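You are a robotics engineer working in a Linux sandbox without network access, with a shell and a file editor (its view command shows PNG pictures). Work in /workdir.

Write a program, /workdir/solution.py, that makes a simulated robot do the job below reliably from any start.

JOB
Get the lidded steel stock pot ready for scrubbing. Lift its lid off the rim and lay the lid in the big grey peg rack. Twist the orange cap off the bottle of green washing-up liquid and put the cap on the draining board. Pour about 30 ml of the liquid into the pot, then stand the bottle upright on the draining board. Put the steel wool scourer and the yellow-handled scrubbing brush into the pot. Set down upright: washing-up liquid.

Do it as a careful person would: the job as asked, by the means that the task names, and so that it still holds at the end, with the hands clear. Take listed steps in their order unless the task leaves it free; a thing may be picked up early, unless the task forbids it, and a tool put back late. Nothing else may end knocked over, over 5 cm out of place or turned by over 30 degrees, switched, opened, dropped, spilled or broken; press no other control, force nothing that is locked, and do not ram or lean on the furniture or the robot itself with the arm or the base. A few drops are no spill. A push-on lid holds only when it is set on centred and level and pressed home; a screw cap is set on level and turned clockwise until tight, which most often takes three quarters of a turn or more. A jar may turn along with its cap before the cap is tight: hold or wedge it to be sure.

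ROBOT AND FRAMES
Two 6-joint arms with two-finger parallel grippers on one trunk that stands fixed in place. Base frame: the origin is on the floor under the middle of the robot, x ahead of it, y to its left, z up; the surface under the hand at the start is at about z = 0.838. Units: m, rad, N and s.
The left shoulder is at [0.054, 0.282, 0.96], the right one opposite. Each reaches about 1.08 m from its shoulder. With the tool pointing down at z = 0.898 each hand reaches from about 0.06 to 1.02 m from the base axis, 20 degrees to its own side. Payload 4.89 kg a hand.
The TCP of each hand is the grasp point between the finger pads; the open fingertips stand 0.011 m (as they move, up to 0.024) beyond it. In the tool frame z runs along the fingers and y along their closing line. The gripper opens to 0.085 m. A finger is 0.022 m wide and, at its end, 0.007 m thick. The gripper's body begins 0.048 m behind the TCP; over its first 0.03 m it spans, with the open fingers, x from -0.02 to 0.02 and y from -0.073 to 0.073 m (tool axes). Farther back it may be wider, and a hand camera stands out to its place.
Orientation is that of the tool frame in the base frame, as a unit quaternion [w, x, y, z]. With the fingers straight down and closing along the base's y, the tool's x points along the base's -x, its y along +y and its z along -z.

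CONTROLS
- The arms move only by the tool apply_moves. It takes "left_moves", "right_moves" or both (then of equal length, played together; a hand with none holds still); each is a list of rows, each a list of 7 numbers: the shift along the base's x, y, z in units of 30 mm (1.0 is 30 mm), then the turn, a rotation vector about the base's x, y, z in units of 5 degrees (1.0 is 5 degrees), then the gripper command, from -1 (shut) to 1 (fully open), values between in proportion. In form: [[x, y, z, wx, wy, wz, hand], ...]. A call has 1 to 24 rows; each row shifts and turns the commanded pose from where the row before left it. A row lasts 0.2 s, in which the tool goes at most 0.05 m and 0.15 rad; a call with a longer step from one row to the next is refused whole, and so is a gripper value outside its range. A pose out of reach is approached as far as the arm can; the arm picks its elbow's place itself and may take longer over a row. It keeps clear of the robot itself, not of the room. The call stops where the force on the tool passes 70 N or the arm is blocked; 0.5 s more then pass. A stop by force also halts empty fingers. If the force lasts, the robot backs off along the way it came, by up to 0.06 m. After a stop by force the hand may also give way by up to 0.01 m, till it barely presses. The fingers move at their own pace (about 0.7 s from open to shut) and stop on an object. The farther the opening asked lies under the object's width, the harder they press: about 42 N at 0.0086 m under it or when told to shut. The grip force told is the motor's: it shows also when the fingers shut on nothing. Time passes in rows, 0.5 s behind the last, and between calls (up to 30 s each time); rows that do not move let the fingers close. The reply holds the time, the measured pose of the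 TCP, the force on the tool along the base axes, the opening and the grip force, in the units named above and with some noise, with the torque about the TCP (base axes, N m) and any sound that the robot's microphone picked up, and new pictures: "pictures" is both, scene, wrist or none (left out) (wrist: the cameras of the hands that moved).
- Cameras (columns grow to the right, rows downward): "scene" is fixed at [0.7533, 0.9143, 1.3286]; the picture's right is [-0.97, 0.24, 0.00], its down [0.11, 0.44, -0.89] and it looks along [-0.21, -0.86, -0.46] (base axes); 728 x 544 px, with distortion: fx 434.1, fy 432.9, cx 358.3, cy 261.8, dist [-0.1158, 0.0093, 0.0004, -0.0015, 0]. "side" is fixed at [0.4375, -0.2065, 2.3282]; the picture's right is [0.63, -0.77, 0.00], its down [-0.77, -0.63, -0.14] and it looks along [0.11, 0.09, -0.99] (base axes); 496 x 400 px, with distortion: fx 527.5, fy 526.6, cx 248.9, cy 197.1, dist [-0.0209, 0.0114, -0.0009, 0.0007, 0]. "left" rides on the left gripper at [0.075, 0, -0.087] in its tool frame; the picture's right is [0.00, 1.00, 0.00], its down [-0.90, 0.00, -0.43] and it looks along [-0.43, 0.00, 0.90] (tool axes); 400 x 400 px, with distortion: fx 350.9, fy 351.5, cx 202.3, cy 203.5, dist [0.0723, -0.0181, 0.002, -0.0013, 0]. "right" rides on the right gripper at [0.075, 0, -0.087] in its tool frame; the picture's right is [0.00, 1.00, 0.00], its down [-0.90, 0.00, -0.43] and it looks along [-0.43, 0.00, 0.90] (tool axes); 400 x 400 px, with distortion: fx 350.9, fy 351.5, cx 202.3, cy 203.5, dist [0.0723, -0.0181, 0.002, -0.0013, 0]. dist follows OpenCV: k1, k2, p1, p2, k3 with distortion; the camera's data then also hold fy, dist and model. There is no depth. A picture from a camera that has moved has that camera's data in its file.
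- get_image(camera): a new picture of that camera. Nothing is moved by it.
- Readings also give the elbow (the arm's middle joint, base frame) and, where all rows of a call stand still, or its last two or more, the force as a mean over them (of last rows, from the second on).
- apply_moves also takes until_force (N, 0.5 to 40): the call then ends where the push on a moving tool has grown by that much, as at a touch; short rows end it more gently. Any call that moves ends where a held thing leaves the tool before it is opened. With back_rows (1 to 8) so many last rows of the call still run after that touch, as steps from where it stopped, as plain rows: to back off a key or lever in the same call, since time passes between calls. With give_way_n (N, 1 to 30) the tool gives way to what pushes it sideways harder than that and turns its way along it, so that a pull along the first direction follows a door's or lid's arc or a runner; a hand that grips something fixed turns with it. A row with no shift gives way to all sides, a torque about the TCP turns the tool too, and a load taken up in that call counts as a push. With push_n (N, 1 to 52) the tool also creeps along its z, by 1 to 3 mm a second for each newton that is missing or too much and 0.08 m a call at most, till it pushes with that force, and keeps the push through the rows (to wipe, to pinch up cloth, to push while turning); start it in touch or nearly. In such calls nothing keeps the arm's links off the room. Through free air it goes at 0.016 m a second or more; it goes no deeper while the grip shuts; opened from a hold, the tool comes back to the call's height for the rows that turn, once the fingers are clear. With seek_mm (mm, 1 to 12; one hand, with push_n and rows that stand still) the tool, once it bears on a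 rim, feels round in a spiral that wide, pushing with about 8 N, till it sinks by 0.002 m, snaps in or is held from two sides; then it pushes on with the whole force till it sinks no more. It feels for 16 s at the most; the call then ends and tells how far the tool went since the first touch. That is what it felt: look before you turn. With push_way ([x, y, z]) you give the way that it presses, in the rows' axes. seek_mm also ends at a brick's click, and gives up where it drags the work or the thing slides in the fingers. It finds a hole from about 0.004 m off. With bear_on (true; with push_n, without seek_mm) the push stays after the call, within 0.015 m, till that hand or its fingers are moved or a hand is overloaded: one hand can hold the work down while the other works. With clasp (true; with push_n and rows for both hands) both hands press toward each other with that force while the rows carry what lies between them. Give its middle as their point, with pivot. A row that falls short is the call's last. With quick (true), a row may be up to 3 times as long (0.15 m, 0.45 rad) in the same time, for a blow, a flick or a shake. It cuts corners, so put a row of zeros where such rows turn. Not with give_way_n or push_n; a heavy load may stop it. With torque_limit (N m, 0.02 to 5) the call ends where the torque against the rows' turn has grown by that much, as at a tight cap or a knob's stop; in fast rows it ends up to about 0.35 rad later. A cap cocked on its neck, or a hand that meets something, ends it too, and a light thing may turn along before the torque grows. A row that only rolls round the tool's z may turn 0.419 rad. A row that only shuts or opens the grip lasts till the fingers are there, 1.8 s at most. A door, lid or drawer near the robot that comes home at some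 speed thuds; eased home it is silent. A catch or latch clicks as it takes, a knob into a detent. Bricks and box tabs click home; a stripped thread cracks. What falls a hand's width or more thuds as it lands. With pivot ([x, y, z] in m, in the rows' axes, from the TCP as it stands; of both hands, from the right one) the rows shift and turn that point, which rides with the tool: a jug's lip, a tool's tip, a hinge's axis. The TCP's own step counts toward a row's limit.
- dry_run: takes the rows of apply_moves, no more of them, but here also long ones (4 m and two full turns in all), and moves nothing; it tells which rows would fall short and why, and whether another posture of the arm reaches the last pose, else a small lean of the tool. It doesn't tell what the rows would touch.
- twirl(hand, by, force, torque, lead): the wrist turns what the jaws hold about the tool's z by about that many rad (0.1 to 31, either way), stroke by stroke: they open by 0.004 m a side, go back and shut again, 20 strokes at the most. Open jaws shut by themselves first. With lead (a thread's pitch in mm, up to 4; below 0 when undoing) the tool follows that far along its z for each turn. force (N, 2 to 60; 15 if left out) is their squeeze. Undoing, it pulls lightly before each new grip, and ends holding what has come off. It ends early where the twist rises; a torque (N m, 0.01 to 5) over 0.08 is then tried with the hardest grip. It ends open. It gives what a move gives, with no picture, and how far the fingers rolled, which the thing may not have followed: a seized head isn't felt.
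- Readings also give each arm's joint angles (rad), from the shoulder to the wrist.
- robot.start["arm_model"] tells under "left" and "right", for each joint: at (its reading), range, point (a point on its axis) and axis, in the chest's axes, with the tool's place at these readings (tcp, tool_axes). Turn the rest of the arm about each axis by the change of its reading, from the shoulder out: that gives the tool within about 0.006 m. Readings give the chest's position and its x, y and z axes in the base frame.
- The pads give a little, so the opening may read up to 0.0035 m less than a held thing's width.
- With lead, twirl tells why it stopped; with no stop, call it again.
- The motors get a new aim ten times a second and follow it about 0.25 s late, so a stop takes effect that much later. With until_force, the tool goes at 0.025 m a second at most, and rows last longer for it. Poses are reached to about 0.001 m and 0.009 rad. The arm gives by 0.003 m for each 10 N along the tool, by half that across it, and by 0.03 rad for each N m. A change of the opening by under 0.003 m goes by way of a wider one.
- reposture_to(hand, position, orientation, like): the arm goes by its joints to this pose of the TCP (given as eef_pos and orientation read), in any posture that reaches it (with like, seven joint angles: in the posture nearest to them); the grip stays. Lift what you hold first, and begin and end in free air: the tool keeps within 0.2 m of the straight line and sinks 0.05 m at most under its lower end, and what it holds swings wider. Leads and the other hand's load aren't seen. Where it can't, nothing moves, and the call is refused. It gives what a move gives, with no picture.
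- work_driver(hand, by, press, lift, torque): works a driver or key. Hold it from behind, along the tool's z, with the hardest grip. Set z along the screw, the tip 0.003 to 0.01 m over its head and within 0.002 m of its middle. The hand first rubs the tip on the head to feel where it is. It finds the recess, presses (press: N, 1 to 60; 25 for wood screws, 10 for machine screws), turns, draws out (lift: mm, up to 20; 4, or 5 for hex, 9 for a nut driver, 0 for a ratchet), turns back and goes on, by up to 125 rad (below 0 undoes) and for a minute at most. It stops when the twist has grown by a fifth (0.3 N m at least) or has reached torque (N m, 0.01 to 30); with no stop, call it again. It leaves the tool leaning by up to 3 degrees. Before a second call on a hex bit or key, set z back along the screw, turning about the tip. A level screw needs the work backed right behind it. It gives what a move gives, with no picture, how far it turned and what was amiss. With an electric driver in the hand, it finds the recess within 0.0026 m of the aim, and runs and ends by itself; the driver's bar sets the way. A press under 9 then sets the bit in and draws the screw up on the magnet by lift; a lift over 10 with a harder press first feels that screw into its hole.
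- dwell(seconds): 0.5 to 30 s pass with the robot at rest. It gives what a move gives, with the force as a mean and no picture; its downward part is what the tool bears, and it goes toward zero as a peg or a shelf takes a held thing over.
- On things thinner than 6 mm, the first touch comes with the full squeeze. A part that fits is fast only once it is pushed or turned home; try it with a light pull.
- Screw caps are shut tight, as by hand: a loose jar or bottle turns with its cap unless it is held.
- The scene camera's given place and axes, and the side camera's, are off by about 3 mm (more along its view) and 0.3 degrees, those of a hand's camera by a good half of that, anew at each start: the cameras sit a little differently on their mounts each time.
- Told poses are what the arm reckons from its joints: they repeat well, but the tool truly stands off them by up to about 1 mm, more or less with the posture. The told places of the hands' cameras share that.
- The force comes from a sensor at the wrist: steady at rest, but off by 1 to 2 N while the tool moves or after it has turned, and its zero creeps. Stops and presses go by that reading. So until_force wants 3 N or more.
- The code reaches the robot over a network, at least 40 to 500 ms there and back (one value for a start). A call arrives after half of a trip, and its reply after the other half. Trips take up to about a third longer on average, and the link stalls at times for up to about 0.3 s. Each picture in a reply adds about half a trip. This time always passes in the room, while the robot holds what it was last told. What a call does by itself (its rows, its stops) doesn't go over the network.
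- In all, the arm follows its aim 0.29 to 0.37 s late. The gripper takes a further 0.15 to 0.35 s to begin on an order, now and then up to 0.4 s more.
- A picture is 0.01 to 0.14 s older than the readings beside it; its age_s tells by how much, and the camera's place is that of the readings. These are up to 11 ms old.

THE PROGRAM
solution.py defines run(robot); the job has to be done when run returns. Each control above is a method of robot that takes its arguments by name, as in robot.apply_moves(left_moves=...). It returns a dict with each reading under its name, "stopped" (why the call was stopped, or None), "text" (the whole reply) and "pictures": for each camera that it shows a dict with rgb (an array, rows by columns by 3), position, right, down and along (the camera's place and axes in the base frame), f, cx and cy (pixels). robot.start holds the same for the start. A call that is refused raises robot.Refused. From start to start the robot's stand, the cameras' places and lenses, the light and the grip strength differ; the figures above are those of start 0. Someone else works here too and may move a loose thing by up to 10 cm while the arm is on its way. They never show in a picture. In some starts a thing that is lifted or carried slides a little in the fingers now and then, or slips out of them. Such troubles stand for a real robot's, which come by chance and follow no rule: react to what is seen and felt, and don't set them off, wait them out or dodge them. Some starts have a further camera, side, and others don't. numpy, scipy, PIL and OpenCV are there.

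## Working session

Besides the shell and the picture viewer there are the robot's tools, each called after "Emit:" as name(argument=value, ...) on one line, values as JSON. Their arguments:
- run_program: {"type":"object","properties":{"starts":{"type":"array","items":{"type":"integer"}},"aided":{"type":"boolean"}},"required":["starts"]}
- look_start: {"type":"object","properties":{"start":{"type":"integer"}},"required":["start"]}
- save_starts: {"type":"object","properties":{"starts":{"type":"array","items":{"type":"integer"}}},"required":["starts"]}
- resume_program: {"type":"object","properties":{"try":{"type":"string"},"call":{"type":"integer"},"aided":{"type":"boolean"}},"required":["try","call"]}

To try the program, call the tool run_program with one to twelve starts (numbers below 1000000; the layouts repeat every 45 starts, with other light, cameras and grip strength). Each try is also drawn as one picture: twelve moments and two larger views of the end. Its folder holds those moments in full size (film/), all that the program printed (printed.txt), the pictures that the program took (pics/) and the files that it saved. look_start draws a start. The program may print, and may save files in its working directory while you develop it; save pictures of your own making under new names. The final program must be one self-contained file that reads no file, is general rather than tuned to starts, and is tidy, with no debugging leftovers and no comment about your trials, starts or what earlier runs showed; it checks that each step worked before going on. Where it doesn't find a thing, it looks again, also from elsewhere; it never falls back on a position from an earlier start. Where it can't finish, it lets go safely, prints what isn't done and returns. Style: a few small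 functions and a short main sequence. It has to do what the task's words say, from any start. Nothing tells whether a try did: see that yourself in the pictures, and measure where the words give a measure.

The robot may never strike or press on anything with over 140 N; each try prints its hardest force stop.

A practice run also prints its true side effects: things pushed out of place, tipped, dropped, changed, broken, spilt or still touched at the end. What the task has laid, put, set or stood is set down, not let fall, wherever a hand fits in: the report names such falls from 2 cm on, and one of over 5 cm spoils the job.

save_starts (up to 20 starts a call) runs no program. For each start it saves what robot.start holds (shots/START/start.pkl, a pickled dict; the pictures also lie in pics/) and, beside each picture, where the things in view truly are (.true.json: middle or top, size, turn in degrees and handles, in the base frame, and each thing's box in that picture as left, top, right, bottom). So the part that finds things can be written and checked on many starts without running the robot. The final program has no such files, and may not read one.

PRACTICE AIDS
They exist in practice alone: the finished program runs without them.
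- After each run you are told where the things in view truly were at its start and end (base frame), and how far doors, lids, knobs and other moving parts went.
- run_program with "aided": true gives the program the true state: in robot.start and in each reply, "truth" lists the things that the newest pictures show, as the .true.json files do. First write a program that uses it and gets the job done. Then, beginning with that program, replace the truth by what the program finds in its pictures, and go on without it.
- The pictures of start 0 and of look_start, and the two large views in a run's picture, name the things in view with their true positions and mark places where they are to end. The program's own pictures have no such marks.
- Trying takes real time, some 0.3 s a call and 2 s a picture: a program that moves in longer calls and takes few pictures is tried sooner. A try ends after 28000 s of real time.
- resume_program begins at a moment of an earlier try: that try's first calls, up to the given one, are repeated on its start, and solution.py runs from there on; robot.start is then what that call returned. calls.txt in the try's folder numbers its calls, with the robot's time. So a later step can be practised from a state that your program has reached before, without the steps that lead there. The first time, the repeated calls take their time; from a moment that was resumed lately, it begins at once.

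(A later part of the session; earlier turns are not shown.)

View /workdir/view/a.png

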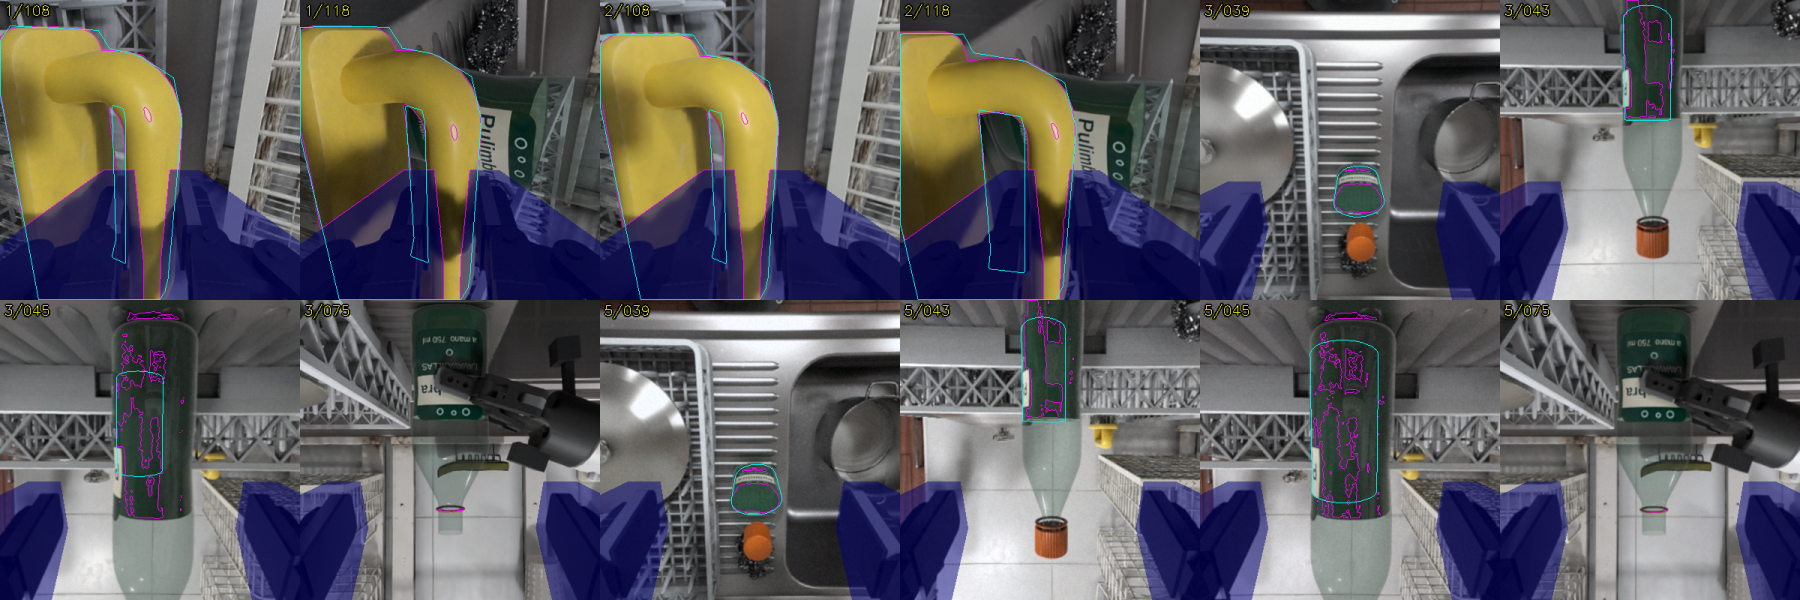

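```bash
cd /workdir; ls; ls dev runs; cat dev/p1_geometry.py dev/p2_pictures.py
```

```text
dev
pics
runs
shots
solution.py
start0
view
dev:
common.py
e1.py
e2.py
e3.py
e4.py
e5.py
e6.py
e7.py
e8.py
kin.py
lib0.py
off.py
p1_geometry.py
p2_pictures.py
t1.py
t2.py
t3.py
t4.py
t5.py
t6.py
t7.py
t8.py
t9.py

runs:
002_start0
003_start0
004_start0
005_start0
006_start0
007_start0
008_start0
009_start1
009_start2
009_start3
009_start4
009_start5
009_start6
010_start1
010_start2
010_start3
010_start4
010_start5
010_start6
"""Get the stock pot ready for scrubbing: lid off, a dose of liquid in, scourer and brush in."""
from collections import namedtuple

import cv2
import numpy as np
from scipy import ndimage, optimize
from scipy.spatial.transform import Rotation


# ---------------------------------------------------------------- geometry

class Pose(namedtuple("Pose", "at axes")):
    """A frame: its origin, and its axes as the columns of a matrix."""

    def __new__(cls, at=(0, 0, 0), axes=np.eye(3)):
        return super().__new__(cls, np.array(at, float), axes)

    def __matmul__(self, other):
        return Pose(self.place(other.at), self.axes @ other.axes)

    def __add__(self, shift):
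        return Pose(self.at + shift, self.axes)

    def place(self, points):
        return np.asarray(points) @ self.axes.T + self.at

    def inverse(self):
        return Pose(-self.at @ self.axes, self.axes.T)

    def back(self, distance):
        return self + -distance * self.axes[:, 2]

    def at_height(self, z):
        return Pose([*self.at[:2], z], self.axes)

    @property
    def yaw(self):
        return np.degrees(np.arctan2(self.axes[1, 0], self.axes[0, 0]))

    @property
    def tilt(self):
        return np.degrees(np.arccos(np.clip(self.axes[2, 2], -1, 1)))


def turn(axis, degrees):
    return Rotation.from_euler(axis, degrees, degrees=True).as_matrix()


def apart(a, b):
    """The level distance between two poses."""
    return np.linalg.norm(a.at[:2] - b.at[:2])


def oval(half_x, half_y, z=0.0, count=24):
    angles = np.linspace(0, 2 * np.pi, count, endpoint=False)
    return np.stack([half_x * np.cos(angles), half_y * np.sin(angles), np.full(count, z)], 1)


def hoop(radius, z=0.0):
    return oval(radius, radius, z, 48)


def square(half, length):
    """Points on the middle stretch of each side of a square."""
    side = np.array([[half, t, 0] for t in np.linspace(-length / 2, length / 2, 24)])
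    return np.vstack([side @ turn("z", degrees) for degrees in (0, 90, 180, 270)])


# ---------------------------------------------------------------- pictures

class View:
    """One picture with its camera; what the given finger boxes cover counts as unseen."""

    def __init__(self, camera, fingers=()):
        self.pose = Pose(camera["position"], np.array([camera[k] for k in ("right", "down", "along")]).T)
        self.focal = np.array([camera["f"], camera.get("fy", camera["f"])])
        self.centre = np.array([camera["cx"], camera["cy"]])
        self.lens = np.array(camera.get("dist", np.zeros(5)), float)
        self.rgb = white_balanced(camera["rgb"])
        self.seen = ~self.silhouette(fingers)
        shade = np.log(blurred(self.rgb.mean(2), 0.8) + 0.06)
        corners = np.sqrt(np.abs(cv2.cornerMinEigenVal(shade, 7)))
        self.cues = {"shade": 6 * shade, "speckle": np.log(blurred(corners, 1) + 0.015)}

    def pixels(self, points):
        local = self.pose.inverse().place(points)
        x, y = np.moveaxis(np.clip(local[..., :2] / np.maximum(local[..., 2:], 1e-3), -1.5, 1.5), -1, 0)
        k1, k2, p1, p2, k3 = self.lens
        r2 = x * x + y * y
        gain = 1 + r2 * (k1 + r2 * (k2 + r2 * k3)) + 2 * p1 * y + 2 * p2 * x
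        return np.stack([x * gain + p2 * r2, y * gain + p1 * r2], -1) * self.focal + self.centre

    def on_level(self, pixels, z):
        """Where the rays through these pixels meet the level z."""
        bent = (np.reshape(pixels, (-1, 1, 2)) - self.centre) / self.focal
        flat = cv2.undistortPoints(bent, np.eye(3), self.lens)[:, 0]
        rays = np.c_[flat, np.ones(len(flat))] @ self.pose.axes.T
        return self.pose.at + rays * (z - self.pose.at[2]) / rays[:, 2:]

    def sample(self, cue, points):
        """A cue's values at these points in space; NaN where they are unseen."""
        where = np.moveaxis(self.pixels(points)[..., ::-1], -1, 0)
        return ndimage.map_coordinates(np.where(self.seen, self.cues[cue], np.nan), where, order=1, cval=np.nan)

    def silhouette(self, parts):
        """The pixels covered by convex parts, each given by its points."""
        canvas = np.zeros(self.rgb.shape[:2], np.uint8)
        for part in parts:
            hull = cv2.convexHull(np.round(self.pixels(part) * 16).astype(np.int32))
            cv2.fillConvexPoly(canvas, hull, 1, shift=4)
        return canvas > 0

    def coloured(self, colour):
        hue, saturation, value = cv2.split(cv2.cvtColor(blurred(self.rgb, 1), cv2.COLOR_RGB2HSV))
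        off_hue = np.abs((hue - colour.hue + 180) % 360 - 180)
        return (off_hue < colour.spread) & (saturation > colour.saturation) & (value > colour.value) & self.seen


def blurred(image, sigma):
    return cv2.GaussianBlur(image, (0, 0), sigma)


def white_balanced(rgb):
    """The picture scaled to 0..1 so that the steel and tiles in it come out grey."""
    rgb = np.asarray(rgb, np.float32) / 255
    high, low = rgb.max(2), rgb.min(2)
    pale = rgb[(low > 0.8 * high) & (high > 0.25) & (high < 0.95)]
    return rgb / np.median(pale / pale.mean(1, keepdims=True), axis=0) if len(pale) > 2000 else rgb


def refine(score, pose, steps):
    """The best-scoring pose near this one. Steps are x, y, z in m and turns in degrees; 0 holds one fixed."""
    moves = np.diag(steps)[np.flatnonzero(steps)]

    def moved(amounts):
        change = amounts @ moves
        return Pose(pose.at + change[:3], turn("xyz", change[3:]) @ pose.axes)

    simplex = np.vstack([np.zeros(len(moves)), np.eye(len(moves))])
    best = optimize.minimize(lambda amounts: -score(moved(amounts)), simplex[0], method="Nelder-Mead",
                             options={"initial_simplex": simplex, "xatol": 0.03, "fatol": 1e-3, "maxfev": 400})
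    return moved(best.x), -best.fun


def pattern_match(views, pattern, pose, shifts=np.zeros((1, 3))):
    """How well, from -1 to 1, the views show a pattern at the pose moved by each of the shifts."""
    matches = []
    for cue, high, low in pattern:
        high, low = pose.place(high) + shifts[:, None], pose.place(low) + shifts[:, None]
        steps = np.hstack([view.sample(cue, high) - view.sample(cue, low) for view in views])
        matches.append(np.nansum(np.tanh(steps), 1) / np.maximum(np.isfinite(steps).sum(1), 0.6 * steps.shape[1]))
    return np.mean(matches, 0)


def fit_pattern(views, pattern, guess, reach, steps, yaws=(0,)):
    """Search around the guess, on its level, for a pattern. Returns its refined pose and its match."""
    xs, ys = (np.arange(-r, r + 1e-6, 0.005) for r in np.broadcast_to(reach, 2))
    shifts = np.array([[x, y, 0] for x in xs for y in ys])
    turned = [Pose(guess.at, turn("z", yaw) @ guess.axes) for yaw in yaws]
    matches = np.array([pattern_match(views, pattern, pose, shifts) for pose in turned])
    which, where = np.unravel_index(matches.argmax(), matches.shape)
    return refine(lambda pose: pattern_match(views, pattern, pose)[0], turned[which] + shifts[where], steps)


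def fit_shape(view, mask, parts, guess, steps):
    """Move a shape until its silhouette covers the mask best. Returns its pose and the overlap."""
    def overlap(pose):
        shape = view.silhouette([pose.place(part) for part in parts]) & view.seen
        return np.count_nonzero(shape & mask) / max(np.count_nonzero(shape | mask), 1)

    return refine(overlap, refine(overlap, guess, steps)[0], np.divide(steps, 3))
```

```bash
cd /workdir; cat dev/lib0.py; echo ------; cat dev/e8.py; echo ------; cat dev/off.py; echo -----; cat dev/t9.py
```

```text
import numpy as np, cv2, time
from scipy.spatial.transform import Rotation as Rot
np.set_printoptions(precision=4,suppress=True,linewidth=200)
DOWN=np.diag([-1.,1,-1])
def rot(ax,deg): return Rot.from_euler(ax,deg,degrees=True).as_matrix()
class B:
    def __init__(s,robot):
        s.r=robot;s.last=robot.start
        s.grip={h:(-1 if robot.start[h+'_gripper_force']>10 else s.g(robot.start[h+'_finger_gap'])) for h in('left','right')}
    def g(s,w): return float(np.clip(w/0.085*2-1,-1,1))
    def pose(s,h):
        q=s.last[h+'_orientation']
        return np.array(s.last[h+'_eef_pos']),Rot.from_quat([*q[1:],q[0]]).as_matrix()
    def log(s,h,t=''):
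        l=s.last
        extra=[x for x in l['text'].split('\n') if not x.startswith(('left','right','chest','clock','stopped'))]
        print(f"{l['clock']:.1f}",t,h,l[h+'_eef_pos'],'F',l[h+'_wrist_force'],'M',l[h+'_moment'],'gap',l[h+'_finger_gap'],l[h+'_gripper_force'],l['stopped'] or '',' | '.join(extra)[:300])
    def rows(s,h,way,step=.04,turn=.12):
        P,Q=s.pose(h);rows=[]
        for p,R in way:
            p=P if p is None else np.array(p,float);R=Q if R is None else R
            rv=Rot.from_matrix(R@Q.T).as_rotvec();d=p-P
            n=int(max(1,np.ceil(np.linalg.norm(d)/step),np.ceil(np.linalg.norm(rv)/turn)))
            rows+=[[*(d/n/.03),*(np.degrees(rv)/n/5),s.grip[h]]]*n
            P,Q=p,R
        return [[float(v) for v in r] for r in rows]
    def path(s,h,way,step=.04,turn=.12,t='',**kw):
        rows=s.rows(h,way,step,turn)
        for i in range(0,len(rows),24):
            s.last=s.r.apply_moves(**{h+'_moves':rows[i:i+24]},**kw)
            if s.last['stopped']: break
        s.log(h,t);return s.last
    def go(s,h,p=None,R=None,**kw): return s.path(h,[(p,R)],**kw)
    def by(s,h,d,**kw): return s.go(h,s.pose(h)[0]+d,**kw)
    def hand(s,h,w):
        s.grip[h]=s.g(w);s.last=s.r.apply_moves(**{h+'_moves':[[0]*6+[s.grip[h]]]*2});s.log(h,'grip')
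    def pic(s,c): return s.r.get_image(camera=c)['pictures'][c]
    def dwell(s,h,t):
        s.last=s.r.dwell(seconds=t);s.log(h,'dwell')
def tr(r,*names):
    for t in r.get('truth',[]):
        if t['name'] in names: print('   T',t['name'],t.get('centre'),t.get('yaw'),t.get('tilt'),{k:v for k,v in t.items() if k not in('name','centre','yaw','tilt','size','box','handles','foot_top_z')})
------
LID,POT,RACK,BOT,CAP,SC,BR='stock pot lid','stock pot','grey peg rack','washing-up liquid','lid','steel wool scourer','scrubbing brush'
def run(robot):
    b=B(robot);L,R='left','right';t0=time.time()
    S=rot('z',-90)@DOWN;H=rot('x',-70)@S
    W={}
    def upd(r,quiet=False):
        for t in r.get('truth',[]):
            if 'centre' not in t or 'yaw' not in t or 'tilt' not in t: continue
            o=W.get(t['name'])
            if o and (np.linalg.norm(np.subtract(o['centre'],t['centre']))>.0025 or abs(o['yaw']-t['yaw'])>1.5 or abs(o['tilt']-t['tilt'])>1.5):
                print('   MOVED',t['name'],o['centre'],o['yaw'],o['tilt'],'->',t['centre'],t['yaw'],t['tilt'])
            W[t['name']]=t
    def see(c): upd(robot.get_image(camera=c))
    def C(n): return np.array(W[n]['centre'])
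    def Hd(n): return np.array(W[n]['handles'][0])
    def gap(h): return b.last[h+'_finger_gap']
    def mark(t): print('=====',t,'real',round(time.time()-t0))
    upd(robot.start)
    dy=C(LID)[1]-.313;D=np.array([0,dy,0])
    b.go(R,[.45,-.12,1.33],rot('y',10)@DOWN);see(R)
    b.go(R,[.3,-.33,1.2],DOWN)
    b.go(L,[.47,.33,1.33],rot('y',10)@DOWN);see(L)
    mark('lid')
    for k in range(3):
        if W[LID]['tilt']>15: break
        b.go(L,Hd(LID)+[-.015,0,.21],rot('y',15)@DOWN);see(L)
        b.go(L,Hd(LID)+[0,0,.12],rot('y',15)@DOWN);see(L)
        b.go(L,Hd(LID)+[0,0,.055],DOWN);see(L)
        b.go(L,Hd(LID)+[0,0,.04],DOWN)
        b.go(L,Hd(LID)+[0,0,.005],DOWN,until_force=8);see(L)
        b.hand(L,0);see(L)
        b.by(L,[0,0,.03],step=.015);see('scene')
        for w in ([.594,.312,.95],[.53,.3,1.19],[.5,-.15,1.19],[.54,-.22,1.02]):
            if gap(L)<.03: break
            b.go(L,D+w,DOWN);see('scene')
        if gap(L)>.03:
            b.by(L,[0,0,-.08],until_force=8);see('scene');b.hand(L,.085);b.by(L,[0,0,.1]);b.go(L,D+[.5,-.2,1.2],rot('y',15)@DOWN);see(L);break
        print('LOST lid',b.last['text']);b.hand(L,.085);b.dwell(L,1);see('scene');see(L)
    mark('bottle')
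    b.path(L,[(D+[.5,.0,1.25],rot('y',10)@DOWN)]);see(L)
    b.path(L,[(D+[.5,.25,1.19],DOWN),(C(BOT)+[0,.19,.14],S),(C(BOT)+[0,.15,.04],H)]);see(L)
    b.go(L,C(BOT)+[0,.08,-.02],H);see(L)
    b.go(L,C(BOT)+[0,.07,-.038],H)
    b.go(L,C(BOT)+[0,.006,-.038],H,until_force=4);see('scene')
    b.hand(L,0);see(L)
    b.path(R,[(C(CAP)+[-.13,0,.1],DOWN),(C(CAP)+[0,0,.07],DOWN)]);see(R)
    b.hand(R,.05)
    b.go(R,C(CAP)+[0,0,.007],DOWN,until_force=5)
    mark('twirl')
    b.last=robot.twirl(hand=R,by=-14,force=30,torque=2.0,lead=-3);b.log(R,'twirl');b.log(L);see(R);b.grip[R]=-1
    print(b.last['right_joint angles'],b.pose(R)[1][:,0])
    mark('cap')
    b.by(R,[0,0,.04],step=.01);see('scene')
    if gap(R)>.02:
        b.path(R,[(D+[.56,.01,1.13],rot('z',90)@DOWN)],turn=.14);see('scene')
        b.path(R,[(D+[.48,.02,1.05],DOWN),(D+[.445,.02,.89],DOWN)],turn=.14);see(R)
        b.by(R,[0,0,-.04],until_force=4)
    b.hand(R,.05);b.by(R,[0,0,.13]);see(R)
    V=rot('y',-65)@DOWN
    b.hand(R,.085)
    b.go(R,C(BOT)+[-.19,0,.06],V);see(R)
    mark('lift bottle')
    home=b.pose(L)[0]
    b.by(L,[0,0,.03],step=.015);see(R)
    b.by(L,[0,.2,.02]);see(R)
    b.go(L,home+[0,0,.015]);see(R)
    b.by(L,[0,0,-.03],until_force=5);b.hand(L,.085);see(R)
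    b.path(L,[(home+[0,.075,.01],H),(home+[0,.145,.078],H)]);see(L)
    mark('brush')
    b.path(L,[(D+[.63,.25,1.08],S),(D+[.6,.32,1.0],rot('y',15)@DOWN)]);see(L)
    b.path(R,[(D+[.42,-.05,1.15],DOWN),(D+[.5,-.36,1.17],DOWN)]);see(R)
    b.hand(R,.045)
    G=rot('y',-60)@S;z=G[:,2];K=rot('z',-20)@G
    for k in range(2):
        if W[BR]['tilt']>15: break
        b.path(R,[(D+[.58,-.38,1.12],S),(Hd(BR)-.125*z,G)]);see(R)
        b.go(R,Hd(BR)-.06*z,G);see(R)
        b.go(R,Hd(BR)-.04*z,G)
        g=Hd(BR)-.005*z
        b.go(R,g,G,until_force=4);see(R)
        b.hand(R,0)
        b.go(R,g+[-.012,0,.012],G,until_force=6)
        b.go(R,g+[-.06,0,.03],G,step=.015);see(R)
        for w,Q in (([.6,-.38,1.12],G),([.5,-.2,1.14],G),([.51,.04,1.08],K),([.53,.045,.945],K)):
            if gap(R)<.012: break
            b.go(R,D+w,Q);see(R)
        if gap(R)>.012:
            b.by(R,[0,0,-.05],until_force=4);b.hand(R,.045);b.by(R,-.08*K[:,2],step=.02);see(R);break
        print('LOST brush',b.last['text']);b.hand(R,.045);b.dwell(R,1);see('scene');see(R)
    b.by(R,[0,0,.1]);b.go(R,[.4,-.2,1.2],S)
    mark('scourer')
    T=rot('x',-8)@DOWN;P=rot('x',-10)@rot('y',3)@DOWN
    for k in range(2):
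        if C(SC)[2]<.8: break
        b.path(L,[(D+[.72,.18,1.08],DOWN),(C(SC)+[0,.09,.2],T)]);see(L)
        b.go(L,C(SC)+[0,.015,.116],T);see(L)
        b.go(L,C(SC)+[0,.008,.056],T);see(L)
        b.go(L,C(SC)+[0,.006,.045],T)
        b.go(L,C(SC)+[0,.001,.012],T,until_force=5);see(L)
        b.hand(L,0);b.by(L,[0,.015,.1]);see(L)
        for w,Q in ((D+[.78,.2,.97],DOWN),(C(POT)+[.016,-.017,.27],DOWN),(C(POT)+[.016,-.017,.15],DOWN),(C(POT)+[.016,-.03,.03],P),(C(POT)+[.016,-.045,-.04],P)):
            if gap(L)<.02: break
            b.go(L,w,Q,step=.03);see('scene')
        if gap(L)>.02:
            b.by(L,[0,0,-.05],until_force=4);b.hand(L,.076);b.by(L,[0,.01,.05]);b.go(L,C(POT)+[.016,-.017,.15],DOWN);b.go(L,C(POT)+[-.015,0,.33],rot('y',15)@DOWN);see(L);break
        print('LOST scourer',b.last['text']);b.hand(L,.085);b.dwell(L,1);see('scene');see(L)
        b.go(L,[*b.pose(L)[0][:2],1.0])
    mark('brush2')
    b.hand(L,.06);P=rot('x',3)@rot('y',2)@DOWN
    for k in range(2):
        if W[BR]['tilt']>15 or not .87<C(BR)[2]<.9: break
        Q=rot('z',W[BR]['yaw']+90)@S
        b.path(L,[(D+[.52,.2,1.1],Q),(Hd(BR)+[0,0,.135],Q)]);see(L)
        b.go(L,Hd(BR)+[0,0,.04],Q);see(L)
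        b.go(L,Hd(BR)+[0,0,-.002],Q,until_force=4);b.hand(L,0);b.by(L,[0,0,.05]);see(L)
        for w,Q in ((D+[.53,.22,1.0],Q),(C(POT)+[0,.023,.32],DOWN),(C(POT)+[.011,.023,.21],P),(C(POT)+[.014,.03,.02],P)):
            if gap(L)<.012: break
            b.go(L,w,Q,step=.03);see('scene')
        if gap(L)>.012:
            b.by(L,[0,0,-.06],until_force=4);b.hand(L,.05);b.by(L,[0,0,.16]);b.go(L,C(POT)+[-.015,0,.33],rot('y',15)@DOWN);see(L);break
        print('LOST brush',b.last['text']);b.hand(L,.06);b.dwell(L,1);see('scene');see(L)
        b.go(L,[*b.pose(L)[0][:2],1.0])
    see('scene');mark('end')
------
from common import *
import time,itertools
exec(open('/workdir/dev/p1_geometry.py').read()+open('/workdir/dev/p2_pictures.py').read())
Colour=namedtuple('Colour','hue spread saturation value')
CAM=Pose([.075,0,-.087],np.array([[0,1,0],[-.902,0,-.432],[-.432,0,.902]]).T)
def fingers(tool,gap):
    return [tool.place([[x,s*(gap/2+y),z] for x in(-.013,.013) for y,z in ((-.002,.026-gap*.15),(.012,.026-gap*.15),(.04,-.03),(-.008,-.03))]) for s in(-1,1)]
def mk(c,gap=.085,hand=True):
    v=View(c)
    if hand and c['rgb'].shape[0]==400==c['rgb'].shape[1]:
        t=v.pose@CAM.inverse();v=View(c,fingers(t,gap));v.tool=t
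    v.name=c.get('name','');return v
def draw(v,edges=(),masks=(),t=''):
    im=(np.clip(v.rgb,0,1)*255).astype(np.uint8);im[~v.seen]=im[~v.seen]//2+np.array([0,0,60],np.uint8)
    for m,col in zip(masks,[(255,0,255),(0,255,255),(255,0,0)]):
        cs,_=cv2.findContours(m.astype(np.uint8),cv2.RETR_LIST,cv2.CHAIN_APPROX_NONE);cv2.drawContours(im,cs,-1,col,1)
    for e in edges:
        for u in v.pixels(e): cv2.circle(im,tuple(int(x) for x in np.round(u)),1,(255,0,0),-1)
    return label(im,t or v.name)
DY=[0,.1,.05]
def P(run,n): return pic(glob.glob(f'/workdir/runs/{run}/pics/{n}*.png')[0])
def Q(s,n,run='010',ref=1):
    """picture of start s that corresponds (by order) to picture n of the reference start"""
    f=lambda k:[p for p in sorted(glob.glob(f'/workdir/runs/{run}_start{k}/pics/*.png')) if '/000_' not in p]
    i=[os.path.basename(p)[:3] for p in f(ref)].index(n);c=pic(f(s)[i]);c['name']=f'{s}/{n}';return c
-----
from off import *
GREEN=Colour(145,35,.27,.06);ORANGE=Colour(20,14,.5,.2);YELLOW=Colour(50,14,.35,.12)
def blob(mask,join=1):
    lab,n=ndimage.label(cv2.dilate(mask.astype(np.uint8),np.ones((join,join),np.uint8)))
    if not n: return mask
    return mask&(lab==1+np.argmax(np.bincount(lab[mask])[1:]))
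def hull(mask):
    c=np.zeros(mask.shape,np.uint8);cv2.fillConvexPoly(c,cv2.convexHull(cv2.findNonZero(mask.astype(np.uint8))),1);return c>0
BODY=[np.vstack([oval(.027,.042,.003),oval(.027,.042,.111)])]
CAP=[np.vstack([oval(.0165,.0165,-.013),oval(.0165,.0165,.013)])]
def sh(p,m,c): return f'{((p.at-c)*1000).round().astype(int)} y{p.yaw:.0f} t{p.tilt:.0f} {m:.2f} |'
def cen(m): return np.argwhere(m).mean(0)[::-1]
ims=[]
out=[(-.071,.018),(-.063,.026),(.056,.027),(.079,.017),(.0915,.004)]
rs=[oval(.01,.012,0,10)@turn('y',s*a).T+[-s*x,0,z] for s in(1,-1) for x,z,a in [(.057,-.04,0),(.055,-.012,15),(.052,-.003,50),(.042,0,90)][::s]]
BRUSH=[np.array([[x,s*y,z] for x,y in out for s in(-1,1) for z in(-.048,-.04)])]+[np.vstack(p) for p in zip(rs,rs[1:])]
POT=[('shade',hoop(.120),hoop(.124)),('shade',hoop(.117),hoop(.13)),('shade',hoop(.1185),hoop(.112)),('shade',hoop(.109,-.186),hoop(.115,-.186))]
Rt=turn('xy',[1.4,-3])
for s in range(1,7):
    dy=DY[s%3];D=np.array([0,dy,0]);o=[]
    for n in('039','043','045','088'):
        v=mk(Q(s,n));g=v.coloured(GREEN);m=hull(blob(ndimage.binary_opening(g,iterations=2),21))
        g0=Pose([*v.on_level(cen(m),.9)[0,:2],.84]) if n=='039' else Pose(D+[.64,.02,.84])
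        p,q=fit_shape(v,m,BODY,g0,[.005,.005,0,0,0,10*(n=='039')]);o.append(sh(p,q,D+[.63,.01,.84]))
        if s in(3,5) and n!='088': ims.append(draw(v,masks=[g,v.silhouette([p.place(x) for x in BODY])]))
    v=mk(Q(s,'054'));m=blob(v.coloured(ORANGE));p,q=fit_shape(v,m,CAP,Pose(v.on_level(cen(m),1.071)[0]),[.002,.002,0,0,0,0]);o.append('cap'+sh(p,q,D+[.63,.01,1.071]))
    v=mk(Q(s,'075'));m=blob(v.coloured(Colour(20,18,.4,.12)),7);p,q=fit_shape(v,hull(m),[np.vstack([oval(.0165,.0165,z) for z in(-.001,.001)])],Pose(D+[.63,.01,1.055]),[0,.004,.004,0,0,0]);o.append('ring'+sh(p,q,D+[.63,.01,1.055])+str(m.sum()))
    if s in(3,5): ims.append(draw(v,masks=[v.coloured(Colour(20,18,.4,.12))]))
    print(s,*o);o=[]
    G=turn('y',-60)@turn('z',-90)@np.diag([-1.,1,-1]);held=Pose([.76,-.407,1.],G).back(.005).inverse()@Pose([.76,-.407,1.],turn('z',-90))
    for n in('108','118'):
        v=mk(Q(s,n),.0216);m=v.coloured(YELLOW);t=time.time();p,q=fit_shape(v,m,BRUSH,v.tool@held,[.004,.004,.004,8,8,8]);o.append(sh(p,q,(v.tool@held).at)+f'{time.time()-t:.1f}s')
        if s in(1,2): ims.append(draw(v,masks=[m,v.silhouette([p.place(x) for x in BRUSH])]))
    for n in('032','049','064'):
        v=mk(Q(s,n));o.append(sh(*fit_pattern([v],POT[:3],Pose(D+[.6,.315,.746],Rt),.12,[.003,.003,0,0,0,0]),D+[.599,.3145,.746]))
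    print('  ',*o)
sheet(ims,6,'../view/a.png',.75)
```

```bash
cd /workdir; cat dev/common.py; echo -----; cat dev/kin.py; echo ----; cat dev/t6.py; cat start0/pics/000_scene.true.json 2>/dev/null | head -50; ls start0/pics shots/0 shots/0/pics
```

```text
import pickle, json, numpy as np, cv2, os
def load(i):
    s=pickle.load(open(f'/workdir/shots/{i}/start.pkl','rb'))
    d={}
    for c in s['pictures']:
        for t in json.load(open(f'/workdir/shots/{i}/pics/000_{c}.true.json'))['things']:
            d[t['name']]=t
    return s,d
def sheet(ims, cols, path, scale=1.0):
    h=max(i.shape[0] for i in ims); w=max(i.shape[1] for i in ims)
    rows=(len(ims)+cols-1)//cols
    S=np.zeros((rows*h,cols*w,3),np.uint8)
    for k,i in enumerate(ims):
        S[(k//cols)*h:(k//cols)*h+i.shape[0],(k%cols)*w:(k%cols)*w+i.shape[1]]=i
    if scale!=1: S=cv2.resize(S,None,fx=scale,fy=scale,interpolation=cv2.INTER_AREA if scale<1 else cv2.INTER_CUBIC)
    cv2.imwrite(path,S[:,:,::-1])
def label(im,t):
    im=np.ascontiguousarray(im).copy()
    cv2.putText(im,str(t),(5,20),cv2.FONT_HERSHEY_SIMPLEX,0.6,(0,0,0),3)
    cv2.putText(im,str(t),(5,20),cv2.FONT_HERSHEY_SIMPLEX,0.6,(255,255,0),1)
    return im
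def project(cam,P):
    P=np.atleast_2d(np.asarray(P,float))-cam['position']
    x=P@np.asarray(cam['right']);y=P@np.asarray(cam['down']);z=P@np.asarray(cam['along'])
    x=x/z;y=y/z;k1,k2,p1,p2,k3=cam.get('dist',[0]*5);r=x*x+y*y
    g=1+k1*r+k2*r*r+k3*r**3
    xd=x*g+2*p1*x*y+p2*(r+2*x*x);yd=y*g+p1*(r+2*y*y)+2*p2*x*y
    return np.stack([cam['f']*xd+cam['cx'],cam.get('fy',cam['f'])*yd+cam['cy']],1)
def rays(cam,uv):
    K=np.array([[cam['f'],0,cam['cx']],[0,cam.get('fy',cam['f']),cam['cy']],[0,0,1]])
    n=cv2.undistortPoints(np.asarray(uv,float).reshape(-1,1,2),K,np.asarray(cam.get('dist',[0]*5),float)).reshape(-1,2)
    d=n[:,:1]*np.asarray(cam['right'])+n[:,1:]*np.asarray(cam['down'])+np.asarray(cam['along'])
    return d/np.linalg.norm(d,axis=1,keepdims=True)
def onplane(cam,uv,z,ax=2):
    d=rays(cam,uv);p=np.asarray(cam['position'])
    return p+d*((z-p[ax])/d[:,ax])[:,None]
def tri(obs):
    A=np.zeros((3,3));b=np.zeros(3)
    for cam,uv in obs:
        d=rays(cam,uv)[0];M=np.eye(3)-np.outer(d,d);A+=M;b+=M@np.asarray(cam['position'])
    return np.linalg.solve(A,b)
def crop(cam,P,r,size=400):
    u,v=project(cam,P)[0];d=np.linalg.norm(np.asarray(P)-cam['position']);h=r/d*cam['f']
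    s=size/(2*h);M=np.array([[s,0,size/2-s*u],[0,s,size/2-s*v]])
    return cv2.warpAffine(cam['rgb'],M,(size,size),flags=cv2.INTER_CUBIC)
def gridded(im,s=2,step=50,box=None):
    x0,y0,x1,y1=box or (0,0,im.shape[1],im.shape[0])
    M=np.array([[s,0,-s*x0],[0,s,-s*y0]],float)
    o=cv2.warpAffine(im,M,(int(s*(x1-x0)),int(s*(y1-y0))),flags=cv2.INTER_CUBIC)
    for x in range((x0+step-1)//step*step,x1,step):
        for y in range((y0+step-1)//step*step,y1,step):
            cv2.drawMarker(o,(int(s*(x-x0)),int(s*(y-y0))),(255,0,0),cv2.MARKER_CROSS,7,1)
        cv2.putText(o,str(x),(int(s*(x-x0))-10,12),0,0.4,(255,0,0),1)
    for y in range((y0+step-1)//step*step,y1,step):
        cv2.putText(o,str(y),(2,int(s*(y-y0))+4),0,0.4,(255,0,0),1)
    return o
import glob
def pic(path):
    c=json.load(open(path[:-4]+'.json'))
    c={k:(np.array(v) if isinstance(v,list) else v) for k,v in c.items()}
    c['rgb']=np.ascontiguousarray(cv2.imread(path)[:,:,::-1]);c['name']=os.path.basename(path)[:-4];c['path']=path
    t=path[:-4]+'.true.json'
    if os.path.exists(t): c['truth']={x['name']:x for x in json.load(open(t))['things']}
    return c
def pics(run,pat='*'):
    return [pic(p) for p in sorted(glob.glob(f'/workdir/runs/{run}*/pics/{pat}.png')) if os.path.exists(p[:-4]+'.json')]
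def ortho(cam,o,a,b,res,n):
    U,V=np.meshgrid(np.arange(n[0])*res,np.arange(n[1])*res)
    P=np.array(o)+U[...,None]*np.array(a)+V[...,None]*np.array(b)
    uv=project(cam,P.reshape(-1,3)).reshape(*U.shape,2).astype(np.float32)
    return cv2.remap(cam['rgb'],uv[...,0],uv[...,1],cv2.INTER_CUBIC)
np.set_printoptions(precision=4,suppress=True,linewidth=200)
-----
import numpy as np, pickle
from scipy.spatial.transform import Rotation as Rot
M=pickle.load(open('/workdir/shots/0/start.pkl','rb'))['arm_model']
CH=np.array([0,0,0.96])
def fk(h,q):
    m=M[h];R=np.eye(3);t=np.zeros(3);pts=[];axs=[]
    for i in range(7):
        a=np.array(m['axis'][i]);p=np.array(m['point'][i])
        pts.append(R@p+t+CH);axs.append(R@a)
        if np.linalg.norm(a)<.5: continue
        r=Rot.from_rotvec(a/np.linalg.norm(a)*(q[i]-m['at'][i])).as_matrix()
        t=t+R@(p-r@p);R=R@r
    return R@np.array(m['tcp'])+t+CH,R@np.array(m['tool_axes']).T,np.array(pts),np.array(axs)
def ik(h,p,R,q):
    q=np.array(q,float)
    for _ in range(60):
        P,Q,pts,axs=fk(h,q)
        e=np.r_[p-P,Rot.from_matrix(R@Q.T).as_rotvec()]
        if np.linalg.norm(e)<1e-5: break
        J=np.vstack([np.cross(axs,P-pts).T,axs.T])
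        dq=J.T@np.linalg.solve(J@J.T+1e-5*np.eye(6),e)
        q+=dq*min(1,0.3/np.abs(dq).max())
    return q,np.linalg.norm(e)
def follow(h,q,p,R,n=20):
    P,Q,_,_=fk(h,q);rv=Rot.from_matrix(R@Q.T).as_rotvec()
    for s in np.linspace(0,1,n+1)[1:]:
        q,e=ik(h,P+s*(np.array(p)-P),Rot.from_rotvec(s*rv).as_matrix()@Q,q)
    return q,e
def frame(z,x):
    z=np.array(z,float);z/=np.linalg.norm(z);x=np.array(x,float);x-=z*(x@z);x/=np.linalg.norm(x)
    return np.stack([x,np.cross(z,x),z],1)
def rot(ax,deg): return Rot.from_euler(ax,deg,degrees=True).as_matrix()
DOWN=np.diag([-1.,1,-1])
def show(h,name,q,e):
    P,Q,pts,_=fk(h,q);r=np.array(M[h]['range'])
    print(name,h,'q',np.round(q[[0,1,3,4,5,6]],2),'OK' if np.all(q>=r[:,0])&np.all(q<=r[:,1])&(e<1e-3) else 'BAD','elbow',np.round(pts[3],2),'w1',np.round(pts[4],2),'w2',np.round(pts[5],2),'w3',np.round(P-Q[:,2]*0.242,2),'cam',np.round(P+Q@[.075,0,-.087],2))
----
from off import *
import sys
RACK=[('speckle',square(.21,.4),square(.275,.4)),('shade',square(.243,.45),square(.251,.45)),('shade',square(.241,.45),square(.233,.45))]
KNOB=[('speckle',hoop(.016),hoop(.026)),('speckle',hoop(.016),hoop(.06))]
LID=KNOB+[('speckle',hoop(.016),hoop(.1,-.045)),('shade',hoop(.1205,-.054),hoop(.1245,-.054)),('speckle',hoop(.127,-.054),hoop(.112,-.054))]
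POT=[('shade',hoop(.120),hoop(.124)),('shade',hoop(.117),hoop(.13)),('shade',hoop(.1185),hoop(.112)),('shade',hoop(.109,-.186),hoop(.115,-.186))]
SC=[('speckle',oval(.047,.025,0,48),oval(.065,.042,0,48)),('speckle',oval(.03,.015,0,48),oval(.075,.052,0,48)),('shade',oval(.068,.045,0,48),oval(.044,.023,0,48))]
def sh(p,m,c): return f'{((p.at-c)*1000).round().astype(int)} y{p.yaw:.0f} t{p.tilt:.0f} {m:.2f} |'
def margin(W,pat,g,r,tol):
    t=np.arange(-r,r,.005);s=np.array([[x,y,0] for x in t for y in t]);m=pattern_match(W,pat,g,s);near=np.abs(s).max(1)<tol
    return f'({m[near].max():.2f}/{m[~near].max():.2f})'
for s in range(1,7):
    dy=DY[s%3];D=np.array([0,dy,0]);print('start',s)
    st=load(s)[0]
    W=[mk(Q(s,'002')),mk(st['pictures']['right'])]
    print(' rack',*[sh(*fit_pattern(w,RACK,Pose([.62,-.25,.942]),.2,[.003,.003,0,0,0,1]),D+[.634,-.316,.942])+margin(w,RACK,Pose(D+[.634,-.316,.942]),.2,.011) for w in (W[:1],W)])
    V=[mk(Q(s,n)) for n in('006','008','011','013')];c=D+[.594,.312,.796]
    print(' lid',*[sh(*fit_pattern([v],LID,Pose([.62,.35,.8]),.2,[.003,.003,.01,0,0,0]),c)+margin([v],LID,Pose(c),.2,.02) for v in V[:3]])
    print(' knob',sh(*fit_pattern([V[1],V[3]],KNOB,Pose(c+.004),.01,[.003,.003,.005,0,0,0]),c),sh(*fit_pattern([V[3]],KNOB,Pose(c),.1,[.003,.003,0,0,0,0]),c),'laid',sh(*fit_pattern([mk(Q(s,'037'))],LID,Pose(D+[.56,-.2,.98]),.15,[.003,.003,.01,0,0,0]),D+[.541,-.22,.983]),'none',*[f"{fit_pattern([mk(Q(s,n))],LID,Pose(c),.15,[.003,.003,.01,0,0,0])[1]:.2f}" for n in('092','154')])
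    c=D+[.599,.3145,.745]
    o=[fit_pattern([mk(Q(s,n),g)],POT,Pose(D+[.62,.33,.745]),.12,[.003,.003,.005,2,2,0]) for n,g in(('092',.085),('154',.076),('178',.05))[:3 if s!=2 else 1]]
    print(' pot',*[sh(p,m,c)+str(((p.place([0,0,-.186])-D-[.609,.319,.559])*1000).round()) for p,m in o])
    if s!=2: print(' sc',*[sh(*fit_pattern([mk(Q(s,n))],SC,Pose(D+[.7,.01,.857]),[.2,.05],[.003,.003,0,0,0,10],range(-90,90,30)),D+[.8,.01,.857]) for n in('002','006','127','129','131')],sh(*fit_pattern([mk(Q(s,'154'))],SC,Pose(D+[.61,.32,.575]),.08,[.003,.003,0,0,0,10],range(-90,90,30)),D+[.618,.269,.575]))
shots/0:
pics
start.pkl

shots/0/pics:
000_left.json
000_left.png
000_left.true.json
000_right.json
000_right.png
000_right.true.json
000_scene.json
000_scene.png
000_scene.true.json
000_side.json
000_side.png
000_side.true.json

start0/pics:
000_left.json
000_left.png
000_right.json
000_right.png
000_scene.json
000_scene.png
000_side.json
000_side.png
```

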